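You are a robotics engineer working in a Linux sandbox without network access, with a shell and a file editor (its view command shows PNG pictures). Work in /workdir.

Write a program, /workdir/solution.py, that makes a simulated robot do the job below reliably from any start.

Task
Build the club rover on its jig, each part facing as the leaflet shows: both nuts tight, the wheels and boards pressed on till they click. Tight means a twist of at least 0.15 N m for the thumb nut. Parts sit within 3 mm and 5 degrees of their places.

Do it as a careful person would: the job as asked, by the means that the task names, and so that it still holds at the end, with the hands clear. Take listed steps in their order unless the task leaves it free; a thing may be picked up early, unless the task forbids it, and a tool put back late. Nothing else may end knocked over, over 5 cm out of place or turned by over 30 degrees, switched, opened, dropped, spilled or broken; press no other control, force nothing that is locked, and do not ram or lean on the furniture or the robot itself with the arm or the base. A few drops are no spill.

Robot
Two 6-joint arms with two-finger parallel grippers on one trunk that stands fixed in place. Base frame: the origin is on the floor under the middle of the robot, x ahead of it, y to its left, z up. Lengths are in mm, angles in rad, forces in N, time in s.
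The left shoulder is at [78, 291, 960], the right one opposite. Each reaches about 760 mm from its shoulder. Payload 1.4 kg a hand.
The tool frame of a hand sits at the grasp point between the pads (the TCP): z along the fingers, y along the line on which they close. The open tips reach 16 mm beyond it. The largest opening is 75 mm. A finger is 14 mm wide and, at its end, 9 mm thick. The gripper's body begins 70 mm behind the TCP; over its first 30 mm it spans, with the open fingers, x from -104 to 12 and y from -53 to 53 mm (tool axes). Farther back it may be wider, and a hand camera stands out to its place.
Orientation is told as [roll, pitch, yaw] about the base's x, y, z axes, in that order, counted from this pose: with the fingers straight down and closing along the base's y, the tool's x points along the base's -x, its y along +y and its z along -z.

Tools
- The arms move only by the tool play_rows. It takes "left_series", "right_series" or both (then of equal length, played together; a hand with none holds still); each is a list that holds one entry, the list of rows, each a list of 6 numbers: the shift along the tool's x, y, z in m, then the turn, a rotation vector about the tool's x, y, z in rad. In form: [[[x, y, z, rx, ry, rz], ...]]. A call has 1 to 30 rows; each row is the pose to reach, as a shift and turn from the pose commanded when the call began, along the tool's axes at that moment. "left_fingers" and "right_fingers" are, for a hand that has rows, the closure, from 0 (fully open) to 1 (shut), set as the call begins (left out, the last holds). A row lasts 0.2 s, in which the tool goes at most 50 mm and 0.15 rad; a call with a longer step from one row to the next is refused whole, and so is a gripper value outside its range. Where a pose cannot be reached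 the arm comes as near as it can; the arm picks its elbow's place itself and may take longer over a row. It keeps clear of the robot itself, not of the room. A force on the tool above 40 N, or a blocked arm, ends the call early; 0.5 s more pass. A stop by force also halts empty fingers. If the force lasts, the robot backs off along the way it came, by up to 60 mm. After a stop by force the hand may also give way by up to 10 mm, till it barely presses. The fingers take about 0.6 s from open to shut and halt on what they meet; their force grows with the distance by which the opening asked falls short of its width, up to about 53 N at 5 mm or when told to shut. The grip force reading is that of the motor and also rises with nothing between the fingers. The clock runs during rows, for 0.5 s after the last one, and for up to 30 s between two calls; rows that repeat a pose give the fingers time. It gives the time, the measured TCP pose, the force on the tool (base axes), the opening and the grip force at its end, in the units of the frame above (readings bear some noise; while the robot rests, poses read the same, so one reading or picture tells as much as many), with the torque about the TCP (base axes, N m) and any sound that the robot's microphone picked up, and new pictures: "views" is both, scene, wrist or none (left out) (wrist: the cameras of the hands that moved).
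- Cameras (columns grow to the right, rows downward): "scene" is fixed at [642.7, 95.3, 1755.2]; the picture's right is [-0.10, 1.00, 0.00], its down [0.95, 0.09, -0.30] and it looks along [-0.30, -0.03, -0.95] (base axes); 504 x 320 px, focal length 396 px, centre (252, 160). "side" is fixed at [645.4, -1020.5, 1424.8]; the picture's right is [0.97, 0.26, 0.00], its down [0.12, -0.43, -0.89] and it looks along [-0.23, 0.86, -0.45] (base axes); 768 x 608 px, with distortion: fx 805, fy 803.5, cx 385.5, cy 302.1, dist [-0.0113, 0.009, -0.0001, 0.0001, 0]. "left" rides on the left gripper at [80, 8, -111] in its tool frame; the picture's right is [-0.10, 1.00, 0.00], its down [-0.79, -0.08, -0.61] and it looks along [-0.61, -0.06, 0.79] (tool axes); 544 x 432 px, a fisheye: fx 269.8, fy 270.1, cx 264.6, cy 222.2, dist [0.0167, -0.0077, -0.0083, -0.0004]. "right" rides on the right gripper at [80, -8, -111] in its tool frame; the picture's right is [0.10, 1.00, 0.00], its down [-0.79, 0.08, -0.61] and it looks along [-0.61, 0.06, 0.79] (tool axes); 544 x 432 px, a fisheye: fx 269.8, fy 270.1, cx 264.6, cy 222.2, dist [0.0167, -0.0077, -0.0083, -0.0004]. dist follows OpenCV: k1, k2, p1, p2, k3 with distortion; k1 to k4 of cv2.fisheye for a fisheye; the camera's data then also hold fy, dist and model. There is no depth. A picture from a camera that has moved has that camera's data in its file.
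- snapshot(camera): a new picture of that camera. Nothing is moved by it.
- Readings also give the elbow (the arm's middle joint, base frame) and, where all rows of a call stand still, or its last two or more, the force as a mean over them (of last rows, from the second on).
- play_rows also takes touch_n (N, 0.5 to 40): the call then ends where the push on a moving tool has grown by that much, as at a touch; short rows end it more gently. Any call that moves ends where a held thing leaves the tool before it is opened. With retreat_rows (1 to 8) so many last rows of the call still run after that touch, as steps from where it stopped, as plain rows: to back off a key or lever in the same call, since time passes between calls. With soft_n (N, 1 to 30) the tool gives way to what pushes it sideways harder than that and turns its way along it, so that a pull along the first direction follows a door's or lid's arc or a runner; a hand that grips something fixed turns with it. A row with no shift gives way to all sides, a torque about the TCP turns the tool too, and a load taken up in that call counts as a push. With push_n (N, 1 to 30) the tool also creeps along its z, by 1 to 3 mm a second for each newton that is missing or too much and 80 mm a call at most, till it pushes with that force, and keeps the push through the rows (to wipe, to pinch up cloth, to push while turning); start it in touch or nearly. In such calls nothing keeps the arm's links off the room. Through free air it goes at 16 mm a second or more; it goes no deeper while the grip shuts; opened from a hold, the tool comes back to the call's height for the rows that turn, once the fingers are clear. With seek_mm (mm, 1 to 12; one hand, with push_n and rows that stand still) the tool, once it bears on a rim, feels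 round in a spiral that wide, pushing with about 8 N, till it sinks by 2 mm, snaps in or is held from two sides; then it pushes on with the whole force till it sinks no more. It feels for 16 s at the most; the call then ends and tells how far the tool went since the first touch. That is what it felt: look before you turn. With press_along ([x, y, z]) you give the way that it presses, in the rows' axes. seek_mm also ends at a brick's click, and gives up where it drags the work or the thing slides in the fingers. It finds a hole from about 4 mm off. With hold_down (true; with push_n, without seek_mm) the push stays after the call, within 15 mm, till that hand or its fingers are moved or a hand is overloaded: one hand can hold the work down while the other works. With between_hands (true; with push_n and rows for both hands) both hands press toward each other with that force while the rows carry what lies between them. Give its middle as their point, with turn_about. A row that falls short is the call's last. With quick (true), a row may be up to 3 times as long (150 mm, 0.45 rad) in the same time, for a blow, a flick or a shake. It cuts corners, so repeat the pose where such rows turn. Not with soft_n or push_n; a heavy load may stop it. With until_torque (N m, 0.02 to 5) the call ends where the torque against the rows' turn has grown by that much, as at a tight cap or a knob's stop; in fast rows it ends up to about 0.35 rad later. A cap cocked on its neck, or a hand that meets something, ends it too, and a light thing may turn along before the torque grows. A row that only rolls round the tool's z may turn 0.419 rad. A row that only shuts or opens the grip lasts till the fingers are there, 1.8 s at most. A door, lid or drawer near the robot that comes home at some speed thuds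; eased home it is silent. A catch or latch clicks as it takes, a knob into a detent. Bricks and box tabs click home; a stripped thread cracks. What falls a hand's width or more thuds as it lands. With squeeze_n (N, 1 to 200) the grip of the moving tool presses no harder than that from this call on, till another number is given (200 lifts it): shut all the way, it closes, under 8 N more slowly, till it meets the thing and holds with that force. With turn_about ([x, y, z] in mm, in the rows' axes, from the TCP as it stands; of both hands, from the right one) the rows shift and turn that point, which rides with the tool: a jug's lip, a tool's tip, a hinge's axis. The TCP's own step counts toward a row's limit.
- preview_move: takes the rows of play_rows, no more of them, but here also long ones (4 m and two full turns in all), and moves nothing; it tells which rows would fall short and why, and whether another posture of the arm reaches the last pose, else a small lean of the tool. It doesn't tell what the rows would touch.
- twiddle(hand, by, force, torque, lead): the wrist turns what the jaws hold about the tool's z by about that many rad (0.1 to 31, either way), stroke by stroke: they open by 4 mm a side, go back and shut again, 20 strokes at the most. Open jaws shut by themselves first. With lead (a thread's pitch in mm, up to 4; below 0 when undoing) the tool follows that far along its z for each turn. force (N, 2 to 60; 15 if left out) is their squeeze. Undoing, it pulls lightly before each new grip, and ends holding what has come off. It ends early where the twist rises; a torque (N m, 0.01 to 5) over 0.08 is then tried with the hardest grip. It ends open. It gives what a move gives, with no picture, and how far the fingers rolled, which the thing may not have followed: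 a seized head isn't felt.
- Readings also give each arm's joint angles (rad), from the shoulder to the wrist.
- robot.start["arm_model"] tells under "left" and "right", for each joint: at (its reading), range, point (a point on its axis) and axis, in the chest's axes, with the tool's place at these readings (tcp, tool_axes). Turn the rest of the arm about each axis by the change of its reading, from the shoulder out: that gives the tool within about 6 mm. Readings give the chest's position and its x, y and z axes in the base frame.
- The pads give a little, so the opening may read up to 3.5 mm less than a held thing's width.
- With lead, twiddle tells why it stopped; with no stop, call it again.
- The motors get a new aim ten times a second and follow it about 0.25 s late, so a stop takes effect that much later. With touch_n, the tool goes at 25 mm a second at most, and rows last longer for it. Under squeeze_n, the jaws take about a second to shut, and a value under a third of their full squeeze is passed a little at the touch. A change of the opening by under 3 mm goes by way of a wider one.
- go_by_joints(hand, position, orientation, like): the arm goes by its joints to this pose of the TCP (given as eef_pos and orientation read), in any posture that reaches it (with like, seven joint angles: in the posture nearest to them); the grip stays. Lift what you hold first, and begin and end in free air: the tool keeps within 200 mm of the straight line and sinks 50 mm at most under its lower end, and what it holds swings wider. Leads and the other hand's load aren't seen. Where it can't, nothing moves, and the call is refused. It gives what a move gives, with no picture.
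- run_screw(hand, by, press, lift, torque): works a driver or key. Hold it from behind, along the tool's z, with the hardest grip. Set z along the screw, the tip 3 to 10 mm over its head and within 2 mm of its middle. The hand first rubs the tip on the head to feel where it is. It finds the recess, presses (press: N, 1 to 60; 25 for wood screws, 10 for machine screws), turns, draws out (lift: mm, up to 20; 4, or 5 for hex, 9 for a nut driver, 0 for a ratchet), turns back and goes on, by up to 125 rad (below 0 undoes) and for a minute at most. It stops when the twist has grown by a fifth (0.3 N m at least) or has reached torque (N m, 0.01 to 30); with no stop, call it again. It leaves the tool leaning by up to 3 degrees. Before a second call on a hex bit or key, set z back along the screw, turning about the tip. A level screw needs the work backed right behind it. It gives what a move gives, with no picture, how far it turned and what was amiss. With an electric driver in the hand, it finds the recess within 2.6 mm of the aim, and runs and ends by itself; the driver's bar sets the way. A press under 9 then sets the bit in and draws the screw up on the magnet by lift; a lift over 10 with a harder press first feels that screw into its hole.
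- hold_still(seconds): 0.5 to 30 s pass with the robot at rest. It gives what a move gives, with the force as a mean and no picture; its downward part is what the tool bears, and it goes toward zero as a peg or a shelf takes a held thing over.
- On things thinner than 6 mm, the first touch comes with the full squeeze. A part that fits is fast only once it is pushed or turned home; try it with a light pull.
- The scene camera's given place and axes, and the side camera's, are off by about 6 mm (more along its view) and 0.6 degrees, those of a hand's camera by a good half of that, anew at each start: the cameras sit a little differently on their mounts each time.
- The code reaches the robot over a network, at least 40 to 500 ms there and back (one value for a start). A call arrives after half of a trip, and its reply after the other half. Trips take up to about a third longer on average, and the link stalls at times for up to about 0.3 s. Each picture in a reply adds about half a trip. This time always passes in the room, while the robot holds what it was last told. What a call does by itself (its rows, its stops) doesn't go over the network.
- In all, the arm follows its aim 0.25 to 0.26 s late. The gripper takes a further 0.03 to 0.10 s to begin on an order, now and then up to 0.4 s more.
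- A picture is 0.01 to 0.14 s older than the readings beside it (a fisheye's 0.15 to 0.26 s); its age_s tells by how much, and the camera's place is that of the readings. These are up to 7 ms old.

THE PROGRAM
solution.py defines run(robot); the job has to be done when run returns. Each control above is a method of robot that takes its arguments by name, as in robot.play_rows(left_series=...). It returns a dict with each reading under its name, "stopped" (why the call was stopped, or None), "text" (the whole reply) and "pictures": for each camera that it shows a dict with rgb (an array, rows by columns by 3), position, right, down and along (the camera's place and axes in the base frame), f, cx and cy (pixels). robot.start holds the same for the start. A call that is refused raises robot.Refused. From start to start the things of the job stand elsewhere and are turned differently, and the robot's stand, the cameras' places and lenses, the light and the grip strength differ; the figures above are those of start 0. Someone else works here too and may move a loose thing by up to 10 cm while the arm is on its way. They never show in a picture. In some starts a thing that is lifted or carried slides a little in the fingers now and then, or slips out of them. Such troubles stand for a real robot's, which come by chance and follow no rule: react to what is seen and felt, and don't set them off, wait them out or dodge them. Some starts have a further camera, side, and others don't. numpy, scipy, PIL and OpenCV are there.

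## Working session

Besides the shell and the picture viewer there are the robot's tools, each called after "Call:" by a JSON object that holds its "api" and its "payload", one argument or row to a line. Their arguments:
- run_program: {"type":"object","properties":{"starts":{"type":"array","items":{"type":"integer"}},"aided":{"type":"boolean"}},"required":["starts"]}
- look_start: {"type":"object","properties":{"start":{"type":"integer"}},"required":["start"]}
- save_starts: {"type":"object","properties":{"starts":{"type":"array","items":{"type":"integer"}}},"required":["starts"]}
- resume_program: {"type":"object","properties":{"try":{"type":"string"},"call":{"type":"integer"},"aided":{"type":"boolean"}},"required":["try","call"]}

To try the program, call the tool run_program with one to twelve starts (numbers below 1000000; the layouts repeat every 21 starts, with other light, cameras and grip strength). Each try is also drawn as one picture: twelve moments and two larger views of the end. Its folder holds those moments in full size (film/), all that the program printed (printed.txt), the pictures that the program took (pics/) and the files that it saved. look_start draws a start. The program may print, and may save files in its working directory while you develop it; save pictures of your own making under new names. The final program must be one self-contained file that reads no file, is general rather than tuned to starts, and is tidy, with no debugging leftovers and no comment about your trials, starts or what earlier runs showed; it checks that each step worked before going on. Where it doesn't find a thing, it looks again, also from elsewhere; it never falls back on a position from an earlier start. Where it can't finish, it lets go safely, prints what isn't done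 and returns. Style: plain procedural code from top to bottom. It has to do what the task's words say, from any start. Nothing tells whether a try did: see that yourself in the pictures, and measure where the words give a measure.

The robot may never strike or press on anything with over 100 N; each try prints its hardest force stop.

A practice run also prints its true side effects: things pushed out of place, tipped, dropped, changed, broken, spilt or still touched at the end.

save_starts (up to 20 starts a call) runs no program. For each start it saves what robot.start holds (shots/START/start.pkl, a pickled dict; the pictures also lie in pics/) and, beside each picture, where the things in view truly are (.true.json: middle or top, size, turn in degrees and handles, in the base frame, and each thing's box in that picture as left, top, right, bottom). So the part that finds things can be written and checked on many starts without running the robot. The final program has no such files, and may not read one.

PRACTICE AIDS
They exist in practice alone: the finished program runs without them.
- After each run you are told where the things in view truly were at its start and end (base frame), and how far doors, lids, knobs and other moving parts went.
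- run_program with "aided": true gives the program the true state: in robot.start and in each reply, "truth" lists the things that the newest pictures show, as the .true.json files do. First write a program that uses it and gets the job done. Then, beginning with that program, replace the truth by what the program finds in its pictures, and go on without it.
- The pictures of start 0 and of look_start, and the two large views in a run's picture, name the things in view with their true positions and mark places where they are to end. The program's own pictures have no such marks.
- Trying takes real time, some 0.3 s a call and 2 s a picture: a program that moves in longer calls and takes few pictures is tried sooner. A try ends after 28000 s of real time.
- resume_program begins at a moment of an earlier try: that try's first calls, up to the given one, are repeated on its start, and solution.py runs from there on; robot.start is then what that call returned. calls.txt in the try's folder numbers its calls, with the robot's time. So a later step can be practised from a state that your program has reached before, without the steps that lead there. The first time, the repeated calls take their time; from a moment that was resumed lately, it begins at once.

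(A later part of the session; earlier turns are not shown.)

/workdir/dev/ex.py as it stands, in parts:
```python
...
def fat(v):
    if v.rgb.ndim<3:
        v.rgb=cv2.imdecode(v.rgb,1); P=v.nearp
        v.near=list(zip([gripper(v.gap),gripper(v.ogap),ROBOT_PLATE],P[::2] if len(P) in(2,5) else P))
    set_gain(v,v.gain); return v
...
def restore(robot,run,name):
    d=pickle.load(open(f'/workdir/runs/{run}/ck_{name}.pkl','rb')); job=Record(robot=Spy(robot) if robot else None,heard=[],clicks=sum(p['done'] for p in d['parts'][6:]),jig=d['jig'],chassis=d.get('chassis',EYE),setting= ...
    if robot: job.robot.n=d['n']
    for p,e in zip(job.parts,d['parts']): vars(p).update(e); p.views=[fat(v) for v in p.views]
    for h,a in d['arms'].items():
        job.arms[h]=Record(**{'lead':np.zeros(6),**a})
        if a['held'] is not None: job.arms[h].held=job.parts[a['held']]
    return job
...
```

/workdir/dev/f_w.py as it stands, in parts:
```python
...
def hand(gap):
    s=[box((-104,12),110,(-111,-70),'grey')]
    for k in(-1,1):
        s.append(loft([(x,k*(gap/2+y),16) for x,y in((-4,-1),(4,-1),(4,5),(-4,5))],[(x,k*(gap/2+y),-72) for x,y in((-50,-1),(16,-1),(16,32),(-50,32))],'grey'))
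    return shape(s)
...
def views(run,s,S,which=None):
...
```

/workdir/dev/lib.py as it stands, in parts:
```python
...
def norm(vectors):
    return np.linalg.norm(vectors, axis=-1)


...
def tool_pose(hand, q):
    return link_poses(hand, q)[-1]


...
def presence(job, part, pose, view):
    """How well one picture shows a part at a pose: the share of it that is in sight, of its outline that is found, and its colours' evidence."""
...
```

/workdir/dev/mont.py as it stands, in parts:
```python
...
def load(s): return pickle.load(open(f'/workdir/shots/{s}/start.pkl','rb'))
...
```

View /workdir/v/a.png

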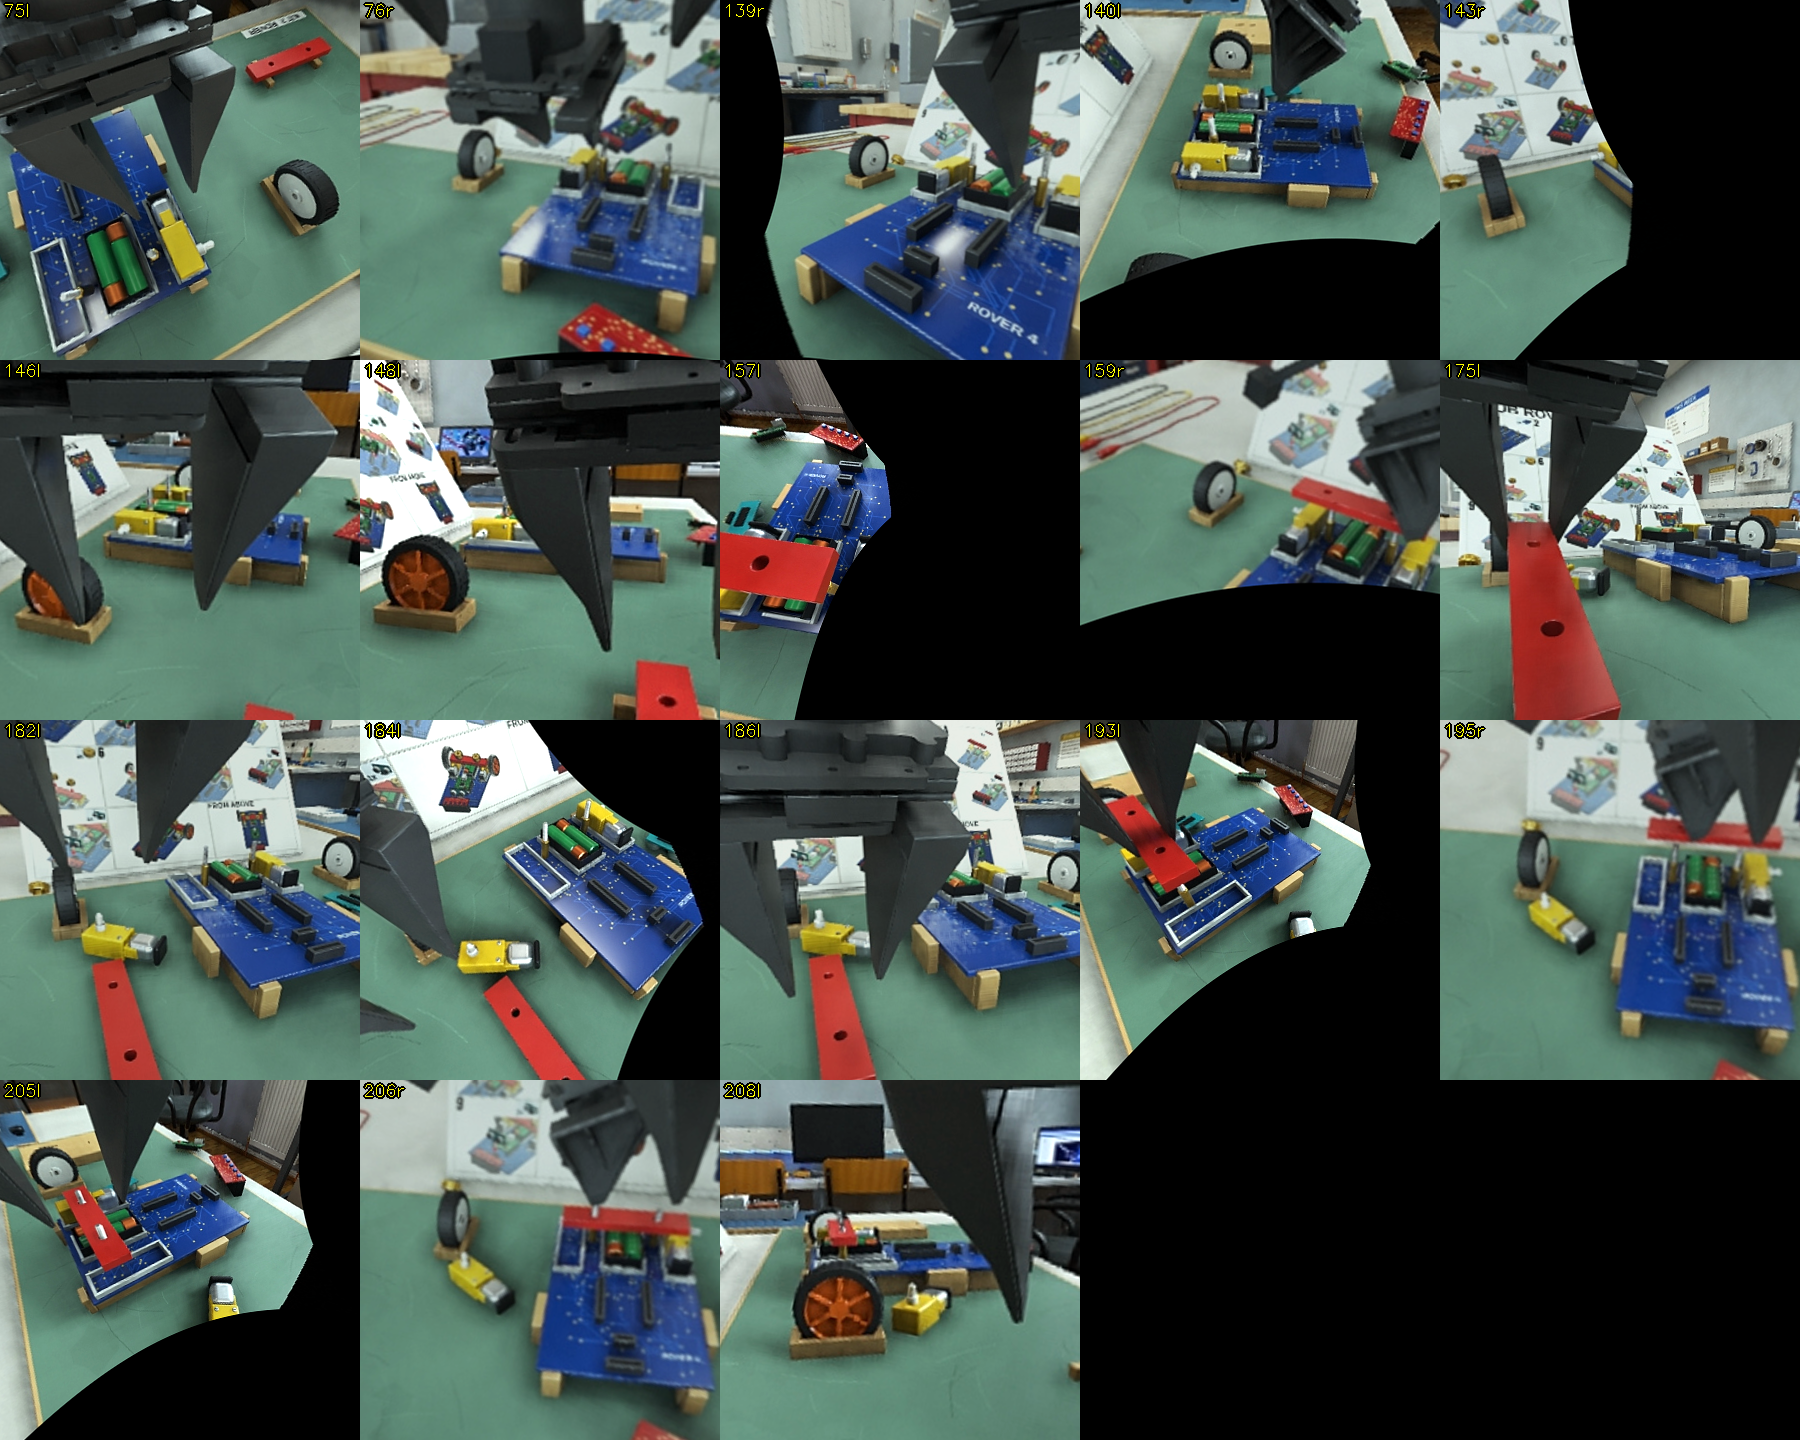

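```bash
cd /workdir/dev; export OMP_NUM_THREADS=1 OPENBLAS_NUM_THREADS=1; cat tr.py; python3 tr.py 061_start456 147 176 | cut -c1-260
```

```text
from ex import *
T=pickle.load(open(f'/workdir/runs/{sys.argv[1]}/trace.pkl','rb')); a,b=int(sys.argv[2]),int(sys.argv[3]); ref=None
for e in T:
    if a<=e.n<=b:
        if ref is None or ref.hand!=e.hand or apart(ref.actual,e.actual)[0]>90: ref=e; print('ref',e.hand,e.actual[:3,3].round(1),show(e.actual))
        print(e.n,f'{e.t:.0f}',e.who[:34].ljust(34),'at',rel(e.actual,ref.actual),'free',(e.free-e.actual)[:3,3].round(1),'cmd',(e.cmd-e.actual)[:3,3].round(1),'g',e.gap,'F',e.w[:3].round(0))
ref left [-241.2  -76.   803.6] cY t30@-5
147 343 travel<travel_to<pick              at [0. 0. 0. 0. 0. 0.] free [ 1.2 -1.9 -0.2] cmd [ 0.7 -1.8 -1.1] g 35.9 F [1. 1. 2.]
149 345 creep<close_on<pick                at [ 12.1  -4.3 -20.    1.1  -0.1  -0.8] free [-0.4  1.1  0.4] cmd [-0.1 -0.1 -0.2] g 35.9 F [-0.  1.  2.]
150 347 creep<hover<close_on               at [ 16.   -4.3 -28.6   1.3   0.   -0.3] free [ 2.7  0.8 -3.1] cmd [ 2.9  0.1 -3.5] g 35.9 F [-5. -1.  7.]
151 348 creep<hover<close_on               at [ 18.   -3.8 -28.6   1.5   0.1  -0. ] free [ 0.8  0.3 -3.1] cmd [ 2.1 -0.1 -4.9] g 35.9 F [-5. -1.  7.]
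152 349 creep<hover<close_on               at [ 20.7  -2.7 -33.2   1.6  -0.1  -0.1] free [-2.  -0.8  1.5] cmd [-0.3 -1.1 -1.7] g 35.9 F [-2.  0.  2.]
153 350 creep<hover<close_on               at [ 20.8  -2.6 -33.5   1.6  -0.2  -0.1] free [-2.  -0.9  1.8] cmd [-1.2 -1.5 -0.8] g 35.9 F [-0.  0.  0.]
154 352 stay<close_on<pick                 at [ 20.6  -2.5 -33.5   1.7  -0.1  -0.3] free [-1.  -0.6  1. ] cmd [-1.1 -1.7 -0.7] g 20.6 F [-1. -0.  1.]
155 353 follow<lift_off<pick               at [ 17.5  -4.1 -12.5   1.4   0.6  -0.4] free [2.  1.  4.9] cmd [2.1 0.  3.2] g 20.6 F [-0.  1. -2.]
ref left [ 43.4  55.1 835.8] cY t31@0
156 358 travel<travel_to<put_in            at [0. 0. 0. 0. 0. 0.] free [-3.8  2.2  2.9] cmd [-3.6  0.5 -0.9] g 20.6 F [9. 4. 1.]
ref right [ -3.5 -92.7 992.1] cX t55@120
158 364 travel<look_from<watch             at [0. 0. 0. 0. 0. 0.] free [-1.9  0.5 -1.7] cmd [-1.3 -0.6 -2.1] g 41.7 F [-1. -2. -0.]
ref left [ 33.5  52.2 826.5] cY t28@-2
160 367 creep<hover<feel_in                at [0. 0. 0. 0. 0. 0.] free [-1.2  1.4 -1.1] cmd [-3.1  1.8 -1.6] g 20.5 F [1. 0. 1.]
161 368 creep<hover<feel_in                at [ 5.1  3.  12.   1.  -2.1 -0.1] free [ -6.3  -1.6 -13.1] cmd [ -8.9  -0.6 -14.1] g 20.5 F [-5. -3.  1.]
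162 370 creep<hover<feel_in                at [ 4.8  2.2 10.1  1.  -1.8 -0.3] free [ -6.   -0.8 -11.2] cmd [-11.5  -0.5 -18. ] g 20.5 F [-8. -5.  2.]
163 372 creep<hover<feel_in                at [ 4.4  3.4 11.7  1.2 -2.2 -0.3] free [ -5.6  -2.  -12.8] cmd [-13.9  -2.1 -24.4] g 20.5 F [8. 2. 6.]
164 374 press<feel_in<put_in               at [ 7.   4.1 12.4  1.3 -2.5 -0.1] free [-11.   -3.9 -27.7] cmd [-19.9  -4.9 -41. ] g 20.5 F [6. 2. 7.]
165 375 press<feel_in<put_in               at [ 6.4  4.  11.3  1.1 -2.3 -0.2] free [-10.2  -3.4 -24.9] cmd [-19.1  -4.4 -38.3] g 20.5 F [-1. -2.  7.]
166 376 press<feel_in<put_in               at [ 8.6  5.1 19.3  2.1 -4.2 -0.1] free [-16.4  -5.7 -32.9] cmd [-25.4  -6.9 -46.2] g 20.5 F [-6. -4.  7.]
167 378 press<feel_in<put_in               at [ 0.9  1.5 10.1  1.4 -2.7 -0.2] free [-11.7  -3.5 -23.8] cmd [-20.9  -4.7 -37. ] g 20.5 F [2. 1. 8.]
168 379 press<feel_in<put_in               at [-4.1  6.5 -4.1 -0.1  0.1  0. ] free [-3.7  2.9 -9.5] cmd [-12.6   1.8 -22.8] g 20.5 F [ 2. -0.  7.]
ref right [ -2.6 -92.6 991.9] cX t55@120
169 380 stay<recover<set_back              at [0. 0. 0. 0. 0. 0.] free [-0.2 -0.4 -0.1] cmd [-1.  -0.7 -1.3] g 47.6 F [-0. -0.  0.]
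ref left [ 30.8  64.  849.6] cY t31@0
170 382 creep<draw_back<recover            at [0. 0. 0. 0. 0. 0.] free [-1.2 -0.4  4.8] cmd [-9.4 -1.3 -9.1] g 20.5 F [-5. -2. -2.]
171 384 creep<draw_back<recover            at [-7.9 -3.2  6.  -1.3  2.4  0.1] free [ 6.6  2.8 13.8] cmd [-1.6  2.   2.1] g 20.5 F [7. 5. 1.]
ref right [ 230.2 -617.9 1111.1] cY t31@-4
172 390 travel<park<way_to                 at [0. 0. 0. 0. 0. 0.] free [-1.6 -2.9  1.7] cmd [-1.2 -2.4  0.5] g 47.6 F [2. 0. 2.]
ref left [-151.1  -52.8  809.4] cX t54@90
173 394 travel<travel_to<lay_down          at [0. 0. 0. 0. 0. 0.] free [19.4  0.3 12.3] cmd [11.4  1.7  9.6] g 20.5 F [-6.  2. -2.]
176 398 creep<lay_down<put_aside           at [17.1  3.7  7.7  5.1 -4.   1.2] free [-6.7 -0.1 -5.1] cmd [0.3 0.7 0.8] g 20.5 F [-3.  1.  0.]
```

```bash
cd /workdir; sed -n 156,163p runs/061_start456/calls.txt; cat > solution.py <<'E'
def run(robot):
    for c in ('left','right'): robot.snapshot(camera=c)
E
```

```text
156 357.6 s play_rows
157 358.3 s snapshot
158 363.6 s play_rows
159 364.2 s snapshot
160 367.3 s play_rows
161 368.5 s play_rows
162 370.1 s play_rows
163 371.5 s play_rows
```

Call:
{"api": "resume_program", "payload": {
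  "try": "061_start456",
  "call": 161
}}

```text
start 456: the program ran to its end; ended at 367 s after 2 calls; force stops 0; side effects: rv bar is still touched; picture: runs/062_start456/film.png
truly, at the start (base frame, mm): battery holder middle [320.0, 44.0, 759.0], turned -56.0 degrees; gear motor middle [363.0, 132.0, 761.0], turned 131.0 degrees; gear motor middle [585.0, -89.0, 761.0], turned 138.0 degrees; motor clamp middle [287.0, 202.0, 762.0], turned -45.0 degrees; thumb nut middle [501.0, 324.0, 749.0], turned 6.0 degrees; thumb nut middle [250.0, 319.0, 749.0], turned -90.0 degrees; drive wheel middle [459.0, 233.0, 778.0], turned -135.0 degrees; drive wheel middle [686.0, 7.0, 778.0], turned 45.0 degrees; controller board middle [527.0, -164.0, 756.0], turned 84.0 degrees; line sensor middle [455.0, -54.0, 762.0], turned -67.0 degrees; sonar module middle [601.0, -5.0, 758.0], turned -122.0 degrees; red banana plug middle [325.0, 410.0, 746.0], turned 139.0 degrees; rover chassis middle [527.0, 74.0, 787.0], turned -45.0 degrees; red banana plug middle [297.0, 438.0, 746.0], turned 162.0 degrees; yellow banana plug middle [280.0, 455.0, 746.0], turned -50.0 degrees; green work board middle [520.0, 68.0, 757.0], turned -45.0 degrees
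truly, at the end (base frame, mm): battery holder middle [560.0, 108.0, 784.0], turned 135.0 degrees; gear motor middle [522.0, 145.0, 785.0], turned 38.0 degrees; gear motor middle [597.0, 69.0, 785.0], turned 173.0 degrees; motor clamp middle [554.0, 116.0, 820.0], turned -45.0 degrees; thumb nut middle [501.0, 324.0, 749.0], turned 6.0 degrees; thumb nut middle [250.0, 319.0, 749.0], turned -90.0 degrees; drive wheel middle [459.0, 233.0, 778.0], turned -135.0 degrees; drive wheel middle [686.0, 7.0, 778.0], turned 45.0 degrees; controller board middle [527.0, -164.0, 756.0], turned 84.0 degrees; line sensor middle [455.0, -54.0, 762.0], turned -67.0 degrees; sonar module middle [601.0, -5.0, 758.0], turned -122.0 degrees; rover chassis middle [527.0, 74.0, 787.0], turned -45.0 degrees; green work board middle [520.0, 68.0, 757.0], turned -45.0 degrees; rover leaflet middle [729.0, 276.0, 873.0], turned -45.0 degrees; brown mailer front wall middle [555.0, 102.0, 436.0], turned to 0.0 degrees (shut 90.0, open 0.0); brown mailer right front ear middle [633.0, 25.0, 436.0], turned to -0.0 degrees (shut 90.0, open 0.0)
truly, parts that move: brown mailer left front ear turns from 90 (shut) to 0 (open) degrees: -0 at the start, -0 to -0 on the way, -0 at the end; brown mailer front wall turns from 90 (shut) to 0 (open) degrees: 0 at the start, 0 to 0 on the way, 0 at the end; brown mailer right front ear turns from 90 (shut) to 0 (open) degrees: -0 at the start, -0 to -0 on the way, -0 at the end
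```

Call:
{"api": "resume_program", "payload": {
  "try": "061_start456",
  "call": 162
}}

```text
start 456: the program ran to its end; ended at 369 s after 2 calls; force stops 0; side effects: rv bar is still touched; picture: runs/063_start456/film.png
truly, at the start (base frame, mm): battery holder middle [320.0, 44.0, 759.0], turned -56.0 degrees; gear motor middle [363.0, 132.0, 761.0], turned 131.0 degrees; gear motor middle [585.0, -89.0, 761.0], turned 138.0 degrees; motor clamp middle [287.0, 202.0, 762.0], turned -45.0 degrees; thumb nut middle [501.0, 324.0, 749.0], turned 6.0 degrees; thumb nut middle [250.0, 319.0, 749.0], turned -90.0 degrees; drive wheel middle [459.0, 233.0, 778.0], turned -135.0 degrees; drive wheel middle [686.0, 7.0, 778.0], turned 45.0 degrees; controller board middle [527.0, -164.0, 756.0], turned 84.0 degrees; line sensor middle [455.0, -54.0, 762.0], turned -67.0 degrees; sonar module middle [601.0, -5.0, 758.0], turned -122.0 degrees; red banana plug middle [325.0, 410.0, 746.0], turned 139.0 degrees; rover chassis middle [527.0, 74.0, 787.0], turned -45.0 degrees; red banana plug middle [297.0, 438.0, 746.0], turned 162.0 degrees; yellow banana plug middle [280.0, 455.0, 746.0], turned -50.0 degrees; green work board middle [520.0, 68.0, 757.0], turned -45.0 degrees
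truly, at the end (base frame, mm): battery holder middle [560.0, 108.0, 784.0], turned 135.0 degrees; gear motor middle [522.0, 145.0, 785.0], turned 8.0 degrees; gear motor middle [597.0, 69.0, 785.0], turned 170.0 degrees; motor clamp middle [556.0, 117.0, 820.0], turned -46.0 degrees; thumb nut middle [501.0, 324.0, 749.0], turned 6.0 degrees; thumb nut middle [250.0, 319.0, 749.0], turned -90.0 degrees; drive wheel middle [459.0, 233.0, 778.0], turned -135.0 degrees; drive wheel middle [686.0, 7.0, 778.0], turned 45.0 degrees; controller board middle [527.0, -164.0, 756.0], turned 84.0 degrees; line sensor middle [455.0, -54.0, 762.0], turned -67.0 degrees; sonar module middle [601.0, -5.0, 758.0], turned -122.0 degrees; rover chassis middle [527.0, 74.0, 787.0], turned -45.0 degrees; green work board middle [520.0, 68.0, 757.0], turned -45.0 degrees; rover leaflet middle [729.0, 276.0, 873.0], turned -45.0 degrees; brown mailer front wall middle [555.0, 102.0, 436.0], turned to 0.0 degrees (shut 90.0, open 0.0); brown mailer right front ear middle [633.0, 25.0, 436.0], turned to -0.0 degrees (shut 90.0, open 0.0)
truly, parts that move: brown mailer front wall turns from 90 (shut) to 0 (open) degrees: 0 at the start, 0 to 0 on the way, 0 at the end; brown mailer right front ear turns from 90 (shut) to 0 (open) degrees: -0 at the start, -0 to -0 on the way, -0 at the end
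```

```bash
cd /workdir/dev; export OMP_NUM_THREADS=1 OPENBLAS_NUM_THREADS=1; cat > t55.py <<'E'
from ex import *
T=pickle.load(open(f'/workdir/runs/061_start456/trace.pkl','rb'))
for e in T:
    if 152<=e.n<=173 and e.hand=='left': print(e.n,e.q.round(3),e.aim.round(3),tool_pose('left',e.q)[:3,3].round(1),tool_pose('left',e.aim)[:3,3].round(1))
E
python3 t55.py; cat src/e_calib.py
```

```text
152 [-0.37  0.27  2.55 -0.09  0.22  0.39] [-0.38  0.28  2.54 -0.09  0.22  0.39] [318.2 178.  764.4] [317.2 177.5 762.8]
153 [-0.37  0.28  2.55 -0.1   0.22  0.39] [-0.38  0.28  2.55 -0.09  0.22  0.39] [318.3 178.  764.1] [316.3 177.9 763.5]
154 [-0.37  0.28  2.55 -0.1   0.22  0.39] [-0.38  0.28  2.55 -0.09  0.22  0.39] [318.3 178.2 764.1] [316.3 177.9 763.5]
155 [-0.37  0.19  2.52  0.03  0.22  0.39] [-0.37  0.18  2.52  0.04  0.22  0.39] [314.9 179.4 785. ] [316.4 177.9 788.1]
156 [-0.35  1.22  0.52  0.97  0.21  0.42] [-0.35  1.2   0.57  0.95  0.21  0.42] [602.   83.1 832.3] [599.7  86.  831.4]
160 [-0.35  1.29  0.43  1.07  0.21  0.43] [-0.34  1.26  0.5   1.04  0.21  0.44] [589.   91.3 814.2] [587.9  94.8 812.6]
161 [-0.34  1.25  0.48  1.02  0.21  0.43] [-0.34  1.25  0.52  1.03  0.2   0.44] [595.2  89.6 825.4] [587.9  95.7 812.1]
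162 [-0.35  1.25  0.48  1.03  0.21  0.44] [-0.34  1.26  0.52  1.04  0.2   0.44] [594.4  89.3 823.6] [585.1  97.3 806.7]
163 [-0.34  1.23  0.52  1.    0.21  0.44] [-0.34  1.27  0.51  1.05  0.2   0.44] [595.   90.4 825. ] [582.6  99.1 802.1]
164 [-0.35  1.25  0.47  1.02  0.21  0.44] [-0.34  1.31  0.49  1.06  0.2   0.44] [597.5  89.  825.7] [578.4 100.1 786.8]
165 [-0.34  1.26  0.46  1.03  0.21  0.44] [-0.34  1.3   0.5   1.05  0.2   0.44] [596.9  89.4 824.7] [578.8 100.3 788.4]
166 [-0.34  1.18  0.6   0.94  0.21  0.44] [-0.34  1.25  0.61  1.    0.2   0.44] [599.6  88.5 831.9] [574.7 102.3 788.4]
167 [-0.34  1.16  0.67  0.92  0.21  0.44] [-0.34  1.22  0.67  0.97  0.2   0.44] [591.1  91.6 823.1] [571.4 103.6 788.4]
168 [-0.33  1.29  0.46  1.06  0.22  0.45] [-0.32  1.31  0.49  1.06  0.2   0.46] [590.6  98.6 810.1] [582.2 109.  788.4]
170 [-0.33  1.17  0.6   0.97  0.22  0.45] [-0.32  1.18  0.61  1.    0.21  0.45] [595.9 101.2 836.1] [587.7 107.2 827.8]
171 [-0.32  1.21  0.49  1.09  0.22  0.45] [-0.32  1.19  0.52  1.08  0.21  0.45] [587.5 104.7 843. ] [587.7 107.3 845. ]
173 [-0.72  0.57  2.01  0.53 -0.92 -1.4 ] [-0.73  0.56  1.98  0.53 -0.94 -1.41] [388.8 151.5 799. ] [398.7 144.3 808.1]


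# ---------------------------------------------------------------- where the hands truly are
#
# The readings miss the true pose by degrees. For each arm a Kalman filter learns the errors from the poses at which
# its camera sees the bench: stand (6), joint zeros (6), sag (3), camera mount (6) and a local remainder (6).

STAND, ZEROS, SAG, MOUNT, LOCAL = slice(0, 6), slice(6, 12), slice(12, 15), slice(15, 21), slice(21, 27)
LOCAL_DOUBT = np.array([0.8] * 3 + [0.0025] * 3)
FIRST_DOUBT = np.r_[12, 12, 4, 0.01, 0.015, 0.02, [0.035] * 6, [0.015] * 3, [2.5] * 3, [0.006] * 3, LOCAL_DOUBT]
SURPRISE_DOUBT = np.r_[np.zeros(LOCAL.start), [3] * 3, [0.015] * 3]
SIGHT_DOUBT = np.array([0.15] * 3 + [0.0006] * 3)


def stand_pose(job, arm, errors):
    foot = shift(ARM_FOOT[arm.hand])
    return inverse(job.jig) @ foot @ from_step(errors[STAND]) @ inverse(foot)


def joint_errors(q, errors):
    upper, fore = np.sin(q[..., 1]), np.sin(q[..., 1] + q[..., 2] - 0.24)
    hand = np.sin(q[..., 1:4].sum(-1))
    sag = np.zeros(q.shape)
    sag[..., 1:4] = np.stack([0.6 * upper + 0.4 * fore, fore + 0.5 * hand, hand], -1) * errors[SAG]
    return errors[ZEROS] + sag


def true_tool(job, arm, q, errors=None):
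    """Where the tool is when the joints read q."""
    errors = arm.errors if errors is None else errors
    return stand_pose(job, arm, errors) @ tool_pose(arm.hand, q + joint_errors(q, errors)) @ from_step(errors[LOCAL])


def solve(job, arm, tools):
    """The joint readings at which the tool truly is at these poses, and the room left to the limits."""
    wanted = inverse(stand_pose(job, arm, arm.errors)) @ tools @ inverse(from_step(arm.errors[LOCAL]))
    true_q, room = joint_angles(arm.hand, wanted)
    q = true_q - joint_errors(true_q - joint_errors(true_q, arm.errors), arm.errors)
    return q, np.minimum(room, joint_angles(arm.hand, tool_pose(arm.hand, q))[1] - (q[..., 2] < 0.3))


def mount_pose(arm, errors=None):
    return arm.mount @ from_step((arm.errors if errors is None else errors)[MOUNT])


def expected_camera(job, arm):
    """The camera's pose by the filter, and how each error would move it."""
    def camera(errors):
        return true_tool(job, arm, arm.q, errors) @ mount_pose(arm, errors)
    sizes = FIRST_DOUBT / 100
    pose = camera(arm.errors)
    return pose, (to_step(inverse(pose) @ np.array([camera(arm.errors + step) for step in np.diag(sizes)])) / sizes[:, None]).T


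def learn(arm, slopes, surprise, noise):
    gain = arm.doubt @ slopes.T @ np.linalg.inv(slopes @ arm.doubt @ slopes.T + noise)
    arm.errors = arm.errors + gain @ surprise
    arm.doubt = arm.doubt - gain @ slopes @ arm.doubt


def forget_locally(arm):
    """The local remainder fades as the arm moves on."""
    keep = np.ones(len(FIRST_DOUBT))
    keep[LOCAL] = 0.9 * np.exp(-norm(arm.q - arm.q_seen) / 0.4)
    arm.errors, arm.q_seen = arm.errors * keep, arm.q
    arm.doubt = arm.doubt * np.outer(keep, keep) + np.diag((1.00002 - keep ** 2) * FIRST_DOUBT ** 2)


def painted_points(view, scene, pitch):
    """Points of the first model of a scene as a grid of pixels sees them, with their paints and pixels."""
    pixels = pixel_grid(view, pitch)
    ways = rays(view, pixels)
    depth, paint, thing, _ = cast(scene + view.near, view.pose, ways)
    seen = thing == 0
    return carry(view.pose, ways[seen] * depth[seen, None]), paint[seen], pixels[seen]


def colour_match(view, points, paint, poses):
    """How well painted points match the picture at each pose of a stack."""
    pixels = project(view, carry(inverse(view.pose) @ poses, points))
    return np.where(in_picture(view, pixels), likeness(tone(sample(view.image, pixels)), paint), 0.4).mean(-1)


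def balance_colours(view, scene):
    """Evens out the camera's exposure and cast by the green mat, or by whatever else is known."""
    _, paint, pixels = painted_points(view, scene, 9)
    seen = view.rgb[pixels[:, 1], pixels[:, 0]] + 1.0
    ratio = COLOURS[paint] / seen
    on_mat = (paint == PAINT_INDEX["mat"]) & (seen[:, 1] > 1.1 * seen[:, 0]) & (seen[:, 1] > seen[:, 2])
    if on_mat.sum() > 30:
        set_gain(view, np.median(ratio[on_mat], 0))
    elif len(ratio) > 30:
        set_gain(view, view.gain * np.median(ratio[:, 1]) / view.gain[1])


def find_jig(picture):
    """The jig's pose in the base frame from the fixed camera overhead, and how well it matches."""
    view = new_view(picture, camera_pose(picture))
    set_gain(view, 125 / view.rgb.mean((0, 1)) ** 0.5 / view.rgb.mean() ** 0.5)
    floor = np.mgrid[-420:421:28, -200:201:20].reshape(2, -1).T
    floor = np.r_[floor, np.mgrid[-50:51:12, -80:81:14].reshape(2, -1).T, np.mgrid[225:300:14, -70:91:20].reshape(2, -1).T]
    ways = np.c_[floor, np.full(len(floor), -5000)]
    depth, paint, _, _ = cast([(SETTING, EYE)], shift(0, 0, MAT + 5000), unit(ways))
    points = unit(ways) * depth[:, None] + (0, 0, MAT + 5000)
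    best, spans = np.array([480.0, 30, -np.pi / 2]), np.array([160, 260, 1.3])
    for counts in ((9, 14, 19), (7, 7, 7), (7, 7, 7)):
        tried = best + np.stack(np.meshgrid(*[np.linspace(-1, 1, n) for n in counts]), -1).reshape(-1, 3) * spans
        poses = turn(2, tried[:, 2])
        poses[:, :2, 3] = tried[:, :2]
        chosen = colour_match(view, points, paint, poses).argmax()
        best, spans, jig = tried[chosen], 2.4 * spans / np.array(counts), poses[chosen]
        balance_colours(view, [(SETTING, jig)])
    found = fit_edges(SETTING, jig, [view], [], (15, 15, 0.01, 1e-5, 1e-5, 0.05), (6, 3, 2))
    return found.pose, found.score


def aim_roughly(view, setting, doubt):
    """Turns a view's camera to where the bench's colours match best."""
    for span in (3 * doubt, 0.8 * doubt):
        points, paint, _ = painted_points(view, [(setting, EYE)], 14)
        if len(points) < 30:
            return
        turns = np.tile(EYE, (7 ** 3, 1, 1))
        turns[:, :3, :3] = Rotation.from_rotvec(np.mgrid[-1:1:7j, -1:1:7j, -1:1:7j].reshape(3, -1).T * span).as_matrix()
        match = colour_match(view, points, paint, view.pose @ inverse(turns) @ inverse(view.pose))
        place_view(view, view.pose @ turns[match.argmax()])
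        balance_colours(view, [(setting, EYE)])


def place_view(view, pose):
    """Moves a view's camera, and with it the gripper in front of it."""
    view.near = [(shape, pose @ inverse(view.pose) @ at) for shape, at in view.near]
    view.pose = pose


def known_parts(job, but=None):
    return [(part.kind.shape, part.pose) for part in job.parts if part.pose is not None and part is not but]


def sight_bench(job, view, expected, doubt):
    """Fits the bench to a picture whose camera is expected at a pose. `step` leads from there to where it truly is."""
    place_view(view, expected)
    angle = np.sqrt(np.diag(doubt)[3:].max() + np.diag(doubt)[:3].max() / 250 ** 2)
    if angle > 0.015:
        aim_roughly(view, job.setting, min(angle, 0.05))
    reaches = (10, 5, 2) if angle > 0.008 else (5, 2)
    found = fit_edges(job.setting, EYE, [view], known_parts(job), 4 * doubt, reaches, expected, view.pose @ inverse(expected))
    found.step = to_step(inverse(expected) @ inverse(found.pose) @ view.pose)
    found.news = found.information - np.linalg.inv(4 * doubt) + np.diag([1e-4] * 3 + [1.0] * 3)
    return found


def hand_view(job, arm, picture):
    """Places a hand camera's picture by the bench in it, and lets the arm's filter learn from that."""
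    forget_locally(arm)
    expected, slopes = expected_camera(job, arm)
    view = new_view(picture, expected)
    view.hand, view.near = arm.hand, [(gripper(arm.gap), expected @ inverse(mount_pose(arm)))]
    set_gain(view, arm.gain)
    balance_colours(view, [(job.setting, EYE)] + known_parts(job))
    found = sight_bench(job, view, expected, slopes @ arm.doubt @ slopes.T)
    if found.score < 0.32:
        wider = arm.doubt + np.diag(SURPRISE_DOUBT ** 2)
        anew = sight_bench(job, view, expected, slopes @ wider @ slopes.T)
        print(" [anew", round(found.score, 2), round(anew.score, 2), anew.count, anew.step.round(2), end="]")  #dbg
        if anew.score > max(0.34, 1.3 * found.score) and anew.score * anew.count > 30:
            found, arm.doubt = anew, wider
    view.score = found.score  #dbg
    view.sure = found.score > 0.25 and found.score * found.count > 30
    if view.sure:
        learn(arm, slopes, np.linalg.solve(found.news, found.information @ found.step), 12 * np.linalg.inv(found.news) + np.diag(SIGHT_DOUBT ** 2))
        arm.gain = view.gain
    place_view(view, true_tool(job, arm, arm.q) @ mount_pose(arm))
    return view


def calibrate_mount(arm, views):
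    """Learns how the camera sits on the gripper from the open fingers in its pictures."""
    palm = model([box("grey", (-104, 7), 130, (-111, -38.4))])
    seen = [Record(**{**vars(view), "pose": mount_pose(arm), "near": [(palm, EYE)]}) for view in views]
    found = fit_edges(model(finger_solids(arm.gap), 1.5), EYE, seen, [], np.diag(FIRST_DOUBT[MOUNT] ** 2), (12, 6, 3, 2), seen[0].pose)
    if found.score > 0.3:
        step = to_step(inverse(seen[0].pose) @ inverse(found.pose) @ seen[0].pose)
        noise = np.linalg.inv(found.information) * len(views) + np.diag(SIGHT_DOUBT ** 2)
        learn(arm, np.eye(len(FIRST_DOUBT))[MOUNT], step, noise)
    return found.score > 0.3


def new_arm(reply, hand):
    read = read_pose(reply, hand)
    q = joint_angles(hand, read)[0]
    return Record(hand=hand, aim=read, lost=True, q=q, q_seen=q, gap=reply[hand + "_finger_gap"], held=None, grip=None, width=0,
                  lead=np.zeros(6), errors=np.zeros(len(FIRST_DOUBT)), doubt=np.diag(FIRST_DOUBT ** 2), gain=np.ones(3),
                  mount=inverse(read) @ camera_pose(reply["pictures"][hand]))
```

```bash
cd /workdir/dev; export OMP_NUM_THREADS=1 OPENBLAS_NUM_THREADS=1; cat src/i_find.py; sed -n 150,192p src/c_parts.py; cat > t55.py <<'E'
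from ex import *
import glob
for d in sorted(glob.glob('/workdir/runs/061_*')+glob.glob('/workdir/runs/056_*')):
    run=d.split('/')[-1]
    job=restore(None,run,'3'); n0=pickle.load(open(d+'/ck_3.pkl','rb'))['n']; n1=pickle.load(open(d+'/ck_4.pkl','rb'))['n']
    V=[fat(v) for v in pickle.load(open(d+'/views.pkl','rb')) if n0<v.call<=n1]
    print(run)
    for v in V:
        C=v.parts[3][1]
        if C is None or norm(C[:2,3]-(0,56))>15: continue
        job.parts[3].pose=C
        print('  ',v.call,v.hand[0],v.sure,f'z{C[2,3]:.0f}',*[np.round(presence(job,p,p.pose,v),2) for p in job.parts[:3]])
E
python3 t55.py
```

```text
# ---------------------------------------------------------------- finding the parts

def surroundings(job, part):
    return [(job.setting, EYE)] + known_parts(job, part)


def hands_seen_from(job, view):
    """The view, with the robot's own stand and other gripper among the things that may hide something."""
    other = job.arms[OTHER[view.hand]]
    view.near = view.near[:1] + [(gripper(other.gap), actual(job, other)), (ROBOT_PLATE, inverse(job.jig))]
    return view


def refit(job, part, pose, views, doubt=(3, 3, 3, 0.08, 0.08, 0.08), reaches=(8, 4, 2)):
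    return fit_edges(part.kind.shape, pose, views, surroundings(job, part), doubt, reaches, shift(part.kind.middle))


def refit_widely(job, part, pose, views, far, angle):
    """Fits a part whose pose may be off by about so many mm and rad."""
    random, middle = np.random.default_rng(0), shift(part.kind.middle)
    doubt = np.array([far] * 3 + [angle] * 3)
    best = refit(job, part, pose, views, doubt * 0.7)
    for step in random.normal(0, 0.7, (14 if best.score < 0.5 else 0, 6)) * doubt:
        found = fit_edges(part.kind.shape, pose @ middle @ from_step(step) @ inverse(middle), views, surroundings(job, part),
                          doubt * 0.7, (8, 4, 2), middle, pose)
        best = found if found.score > 1.03 * best.score else best
    return best


def laid_flat(job, part, pose):
    """The resting pose next to this one if the floor under the part is level, else None."""
    kind = part.kind
    corners = carry(pose, kind.shape.corners)
    floors = corners[:, 2] - clearance(floor_map(job, [part]), pose, kind.shape.corners[:, None])
    low = corners[:, 2] < corners[:, 2].min() + 3
    for rest in kind.rests:
        ups = (rest.pose @ kind.turns)[:, 2, :3]
        up = pose[:3, :3] @ ups[(ups @ pose[2, :3]).argmax()]
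        if up[2] > np.cos(np.radians(9)):
            middle = carry(pose, kind.middle)
            flat = shift(middle) @ from_step(np.r_[0, 0, 0, np.cross(up, (0, 0, 1))]) @ shift(-middle) @ pose
            drop = carry(flat, kind.shape.corners)[:, 2].min() - floors[low].max()
            if abs(drop) < 3 and (floors[low] > floors[low].max() - 0.5).mean() > 0.3:
                return shift(0, 0, -drop) @ flat
    return None


def refit_lying(job, part, pose, views, reaches=(6, 3, 2)):
    """Fits a loose part, flat on the floor if it seems to lie so."""
    found = refit(job, part, pose, views, (2, 2, 1, 0.04, 0.04, 0.04), reaches)
    flat = laid_flat(job, part, found.pose)
    if flat is not None:
        pivot = inverse(flat) @ shift(carry(flat, part.kind.middle))
        lying = fit_edges(part.kind.shape, flat, views, surroundings(job, part), (2, 2, 0.2, 0.001, 0.001, 0.04), (3, 2), pivot)
        if lying.score > 0.88 * found.score:
            return lying
    return found


def refit_held(job, arm, views):
    """Fits the held part, which can hardly move but along the pads. Where it doesn't fit, it may have slid there."""
    def fit(slide):
        grip = from_step(slide) @ arm.grip
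        return fit_edges(arm.held.kind.shape, actual(job, arm) @ grip, views, surroundings(job, arm.held),
                         (1.5, 0.6, 1.5, 0.015, 0.06, 0.015), (8, 4, 2), inverse(grip))
    found = fit(np.zeros(6))
    if found.score < 0.4:
        slid = max((fit(np.array([x, 0, z, 0, angle, 0])) for x in (-4, 0, 4) for z in (-1, 4) for angle in (-0.22, 0, 0.22)),
                   key=lambda found: found.score)
        if slid.score > 1.2 * found.score:
            return slid
    return found


def refit_chassis(job, views):
    """The chassis has some play in the jig; the parts that are built in go with it."""
    found = fit_edges(CHASSIS, job.chassis, views, [(BENCH, EYE)] + known_parts(job), (0.7, 0.7, 0.1, 0.001, 0.001, 0.007), (4, 2), shift(0, 0, DECK))
    if found.score > 0.25:
        for part in job.parts:
            if part.done:
                part.pose = found.pose @ inverse(job.chassis) @ part.pose
        job.chassis = found.pose
        job.setting = model(BENCH.solids + [moved(solid, found.pose) for solid in CHASSIS.solids], 3)
    return found.score


SHAFT_Y = 20.3
HALF_TURNS = [turn(axis, np.pi) for axis in range(3)]
BATTERY = new_kind("battery holder", battery_solids(), "cell copper",
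                   [(0, 32, 0, [(0, y, z) for y in (0, -12, -20, -26) for z in (1, 3)]), (1, 57.5, 0, [(0, 0, 1)])], (EYE, HALF_TURNS[2]))
MOTOR = new_kind("motor", motor_solids(), "yellow",
                 [(0, 18.8, 0, [(0, y, z) for y in (0, -13, -20, -25, -29) for z in (1.5, -2)]), (2, 22.2, 0, [(0, 4, 0)])])
CLAMP = new_kind("clamp", clamp_solids(), "red",
                 [(1, 22, cost, [(x, 0, z) for x in (0, 12, -12, 44, -44)]) for z, cost in ((0, 0), (2, 1), (4, 2))]
                 + [(2, 8, 1.5, [(x, 3, 0) for x in (0, 44, -44)])], [EYE] + HALF_TURNS)
NUT = new_kind("thumb nut", nut_solids(), "brass", [(1, 22.7, 0, [(0, 0, 3), (0, 0, 5)]), (0, 22.7, 2.5, [(0, 0, 0.5)])], round_about=2)
WHEEL = new_kind("wheel", wheel_solids(), "black orange", [(1, 56, 0, [(0, 0, 0), (3, 0, 0)]), (0, 16, 2.5, [(0, 0, 24)])], round_about=0)
CONTROLLER = new_kind("controller", controller_solids(), "green",
                      [(0, 43.9, 0, [(0, y, -1) for y in (0, -8, 8, -17, 17)]), (1, 52, 0, [(x, 0, -1) for x in (0, 8, -8, 15, -15)])])
LINE_SENSOR = new_kind("line sensor", line_sensor_solids(), "maroon",
                       [(1, 28.7, 0, [(x, 0, -2) for x in (0, 14, -14, 28, -28)]),
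                        (2, 27.5, 0.5, [(x, -8.5, -10.85) for x in (7, -7, 21, -21, 34, -34)])])
SONAR = new_kind("sonar", sonar_solids(), "teal",
                 [(0, 45.1, 0, [(0, -1, 2), (0, -1, 6)]), (1, 13.4, 0, [(x, -5.8, z) for x in (15, -15) for z in (2, 5)]),
                  (2, 21, 0, [(x, -1, 0) for x in (17, -17, 20, -20)]), (2, 15.8, 0.3, [(x, y, 0) for x in (14, -14) for y in (-9, -11)])])


def new_parts():
    """The parts in the leaflet's order, each with its place, the way that it goes in and how far."""
    def part(kind, home, stroke, drop, sink=2.6, forces=(2,), way=(0, 0, -1), side=0, plug=(0, 0, 0), foot=None):
        return Record(kind=kind, name={-1: "left ", 0: "", 1: "right "}[side] + kind.name, home=home, stroke=stroke, drop=drop,
                      sink=sink, forces=forces, way=np.array(way, float), side=side, plug=np.array(plug, float), foot=foot,
                      clicks=len(forces) > 1, pose=None, spot=None, missed_at=None, views=[], plain=False,
                      done=False, fast=False, fetched=False, turns=0, presses=0, tries=0)
    axle, board = DECK + 11.2, SOCKET_TOP + 8.6
    parts = [part(BATTERY, shift(*BATTERY_BAY, DECK + 10), 5.5, 2, foot=(16, 29, 10))]
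    parts += [part(MOTOR, shift(side * MOTOR_BAY[0], MOTOR_BAY[1], axle) @ turn(1, np.pi * (side < 0)), 5.5, 2, side=side,
                   foot=(9.4, 32.3, 11.2)) for side in SIDES]
    parts += [part(CLAMP, shift(0, STUD[1], DECK + 26.4), 18, 7)]
    parts += [part(NUT, shift(side * STUD[0], STUD[1], DECK + 37.4), 10, 4, side=side) for side in SIDES]
    parts += [part(WHEEL, shift(side * 70.0, MOTOR_BAY[1] + SHAFT_Y, axle) @ turn(2, np.pi * (side < 0)), 7, 0, 4, (2, 3.5, 5, 7),
                   (-side, 0, 0), side)
              for side in SIDES]
    parts += [part(CONTROLLER, shift(0, CONTROLLER_SOCKET[1], board), 6, 2, forces=(2, 4, 7, 10), plug=(0, 0, -14)),
              part(LINE_SENSOR, shift(0, LINE_SOCKET[1] - 10.7, board), 6, 2, forces=(2, 4, 7, 10), plug=(0, 10.7, -14)),
              part(SONAR, shift(*SONAR_SOCKET, SOCKET_TOP + 14.6), 6, 0, -1.5, (4, 7.5, 10.5, 13), plug=(0, 0, -20.8))]
    return parts
056_start420
   116 l True z823 [0.47 0.63 1.3 ] [0.53 0.4  1.97] [0.51 0.46 2.18]
   118 r True z823 [0.86 0.53 2.16] [0.8 0.6 1.5] [0.98 0.58 2.13]
   127 l True z800 [0.59 0.62 1.54] [0.65 0.39 2.04] [0.57 0.46 1.64]
   128 r True z800 [0.59 0.55 1.75] [0.55 0.57 0.93] [0.75 0.53 1.5 ]
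056_start423
   127 r True z828 [0.45 0.55 2.2 ] [0.34 0.61 1.23] [0.98 0.34 2.09]
   129 l True z829 [0.94 0.62 2.02] [0.96 0.5  2.21] [0.95 0.58 1.96]
   139 r True z800 [0.5  0.55 2.38] [0.49 0.55 1.37] [0.86 0.35 1.75]
   140 l True z800 [0.65 0.48 2.16] [0.71 0.47 1.81] [0.63 0.51 1.71]
056_start424
   119 l True z828 [0.49 0.62 2.02] [0.32 0.45 0.95] [0.97 0.41 1.95]
   121 r True z824 [0.75 0.45 2.19] [0.62 0.5  1.55] [0.97 0.35 0.69]
   129 l True z800 [0.55 0.59 1.83] [0.44 0.48 1.32] [0.78 0.38 1.66]
   130 r True z800 [0.43 0.38 1.96] [0.48 0.45 0.85] [0.79 0.44 1.3 ]
056_start426
   128 r True z827 [0.62 0.51 1.29] [0.33 0.65 1.48] [0.96 0.37 2.21]
   130 l True z828 [0.94 0.64 2.29] [0.98 0.61 2.26] [0.98 0.61 2.43]
   143 r True z819 [0.43 0.6  2.03] [0.37 0.57 1.07] [0.95 0.34 2.21]
   144 l True z818 [0.94 0.62 2.29] [0.94 0.57 2.23] [0.94 0.59 2.35]
   156 r True z800 [0.52 0.57 1.95] [0.53 0.64 0.78] [0.78 0.38 1.96]
   157 l True z800 [0.64 0.59 2.33] [0.65 0.58 1.86] [0.62 0.54 2.21]
056_start435
   171 l True z825 [0.42 0.63 1.94] [1.   0.35 2.33] [0.12 0.42 1.01]
   173 r True z822 [0.94 0.35 1.96] [0.93 0.47 2.03] [0.84 0.37 2.11]
   185 l True z827 [0.43 0.51 1.94] [1.   0.37 2.44] [0.31 0.52 0.46]
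   186 r True z828 [0.94 0.36 1.93] [0.97 0.44 1.8 ] [0.99 0.47 2.14]
   195 l True z830 [0.39 0.51 2.2 ] [1.   0.37 2.4 ] [0.35 0.48 0.34]
   196 r True z830 [0.94 0.34 1.89] [0.97 0.44 1.85] [0.99 0.47 2.05]
   198 r True z830 [0.94 0.41 2.08] [0.98 0.45 2.  ] [0.95 0.54 1.88]
   212 l True z800 [0.54 0.58 2.24] [0.85 0.31 1.96] [0.47 0.54 1.41]
   213 r True z800 [0.63 0.32 2.27] [0.75 0.39 1.59] [0.63 0.48 1.37]
056_start437
   111 r True z828 [0.55 0.61 1.67] [0.61 0.49 1.18] [0.91 0.34 2.02]
   113 l True z815 [0.79 0.57 2.33] [0.61 0.51 1.71] [0.83 0.57 1.64]
   124 r True z822 [0.43 0.61 1.42] [0.37 0.51 0.02] [0.9  0.36 2.05]
   125 l True z821 [0.91 0.56 2.27] [0.75 0.54 1.96] [0.83 0.56 1.68]
   137 r True z826 [0.46 0.63 1.56] [0.52 0.5  0.62] [0.91 0.36 2.  ]
   138 l True z826 [0.91 0.6  2.26] [0.75 0.55 2.06] [0.88 0.55 1.64]
   140 l True z825 [0.68 0.5  2.62] [0.65 0.46 2.65] [0.58 0.36 2.28]
   151 r True z800 [0.26 0.61 0.59] [0.31 0.6  0.75] [0.82 0.35 1.73]
   152 l True z800 [0.56 0.48 2.4 ] [0.6  0.49 2.58] [0.6  0.41 2.09]
061_start443
   115 l True z830 [0.73 0.66 2.32] [0.96 0.46 2.21] [0.5  0.51 1.34]
   117 r True z830 [0.65 0.51 1.99] [0.58 0.55 1.14] [0.65 0.59 2.44]
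   127 l True z800 [0.38 0.68 1.71] [0.85 0.46 1.55] [0.44 0.59 1.28]
   128 r True z800 [0.53 0.45 1.81] [0.54 0.56 1.08] [0.43 0.58 1.79]
061_start446
   125 r True z819 [0.51 0.53 1.87] [0.29 0.43 0.47] [0.97 0.34 2.16]
   127 l True z821 [0.57 0.48 2.03] [0.77 0.56 2.36] [0.48 0.6  0.97]
   138 r True z800 [0.5  0.55 1.68] [0.45 0.44 0.75] [0.86 0.19 1.79]
   139 l True z800 [0.55 0.39 1.95] [0.59 0.58 1.92] [0.55 0.59 0.88]
061_start447
   155 r True z829 [0.46 0.56 2.1 ] [0.31 0.59 1.41] [0.99 0.42 2.18]
   157 l True z831 [0.94 0.56 2.33] [0.92 0.63 2.17] [0.97 0.54 2.35]
   168 r True z800 [0.56 0.6  2.22] [0.5  0.49 1.33] [0.79 0.41 1.88]
   169 l True z800 [0.65 0.54 2.32] [0.6  0.61 1.98] [0.62 0.46 2.06]
061_start456
   157 l True z827 [0.41 0.59 1.54] [0.03 0.39 1.87] [0.39 0.41 1.76]
   159 r True z831 [0.94 0.39 2.27] [0.89 0.51 1.55] [0.76 0.51 1.75]
   193 l True z830 [0.51 0.61 2.34] [ 0.95  0.08 -1.77] [0.33 0.45 1.56]
   195 r True z830 [0.95 0.47 1.93] [ 0.97  0.07 -1.95] [0.97 0.51 2.19]
   205 l True z800 [0.55 0.62 2.08] [ 0.78  0.11 -1.58] [0.5  0.56 1.44]
   206 r True z800 [0.64 0.41 2.27] [ 0.67  0.11 -1.68] [0.63 0.44 1.97]
061_start458
   112 r True z826 [0.57 0.65 1.68] [0.55 0.55 1.09] [0.93 0.34 1.87]
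   114 l True z821 [0.82 0.55 2.5 ] [0.87 0.49 2.01] [0.85 0.58 1.74]
   127 r True z800 [0.26 0.64 1.21] [0.35 0.58 0.89] [0.89 0.32 1.26]
   128 l True z800 [0.59 0.52 2.14] [0.75 0.49 1.72] [0.54 0.49 1.39]
061_start461
   215 l True z831 [0.39 0.61 1.61] [0.28 0.29 1.89] [0.39 0.38 2.01]
   217 r True z831 [0.94 0.55 2.33] [0.95 0.6  1.8 ] [0.8  0.55 2.03]
   227 l True z800 [0.53 0.62 1.87] [0.73 0.38 1.64] [0.57 0.52 1.09]
   228 r True z800 [0.66 0.53 2.08] [0.64 0.54 1.54] [0.51 0.49 1.26]
```

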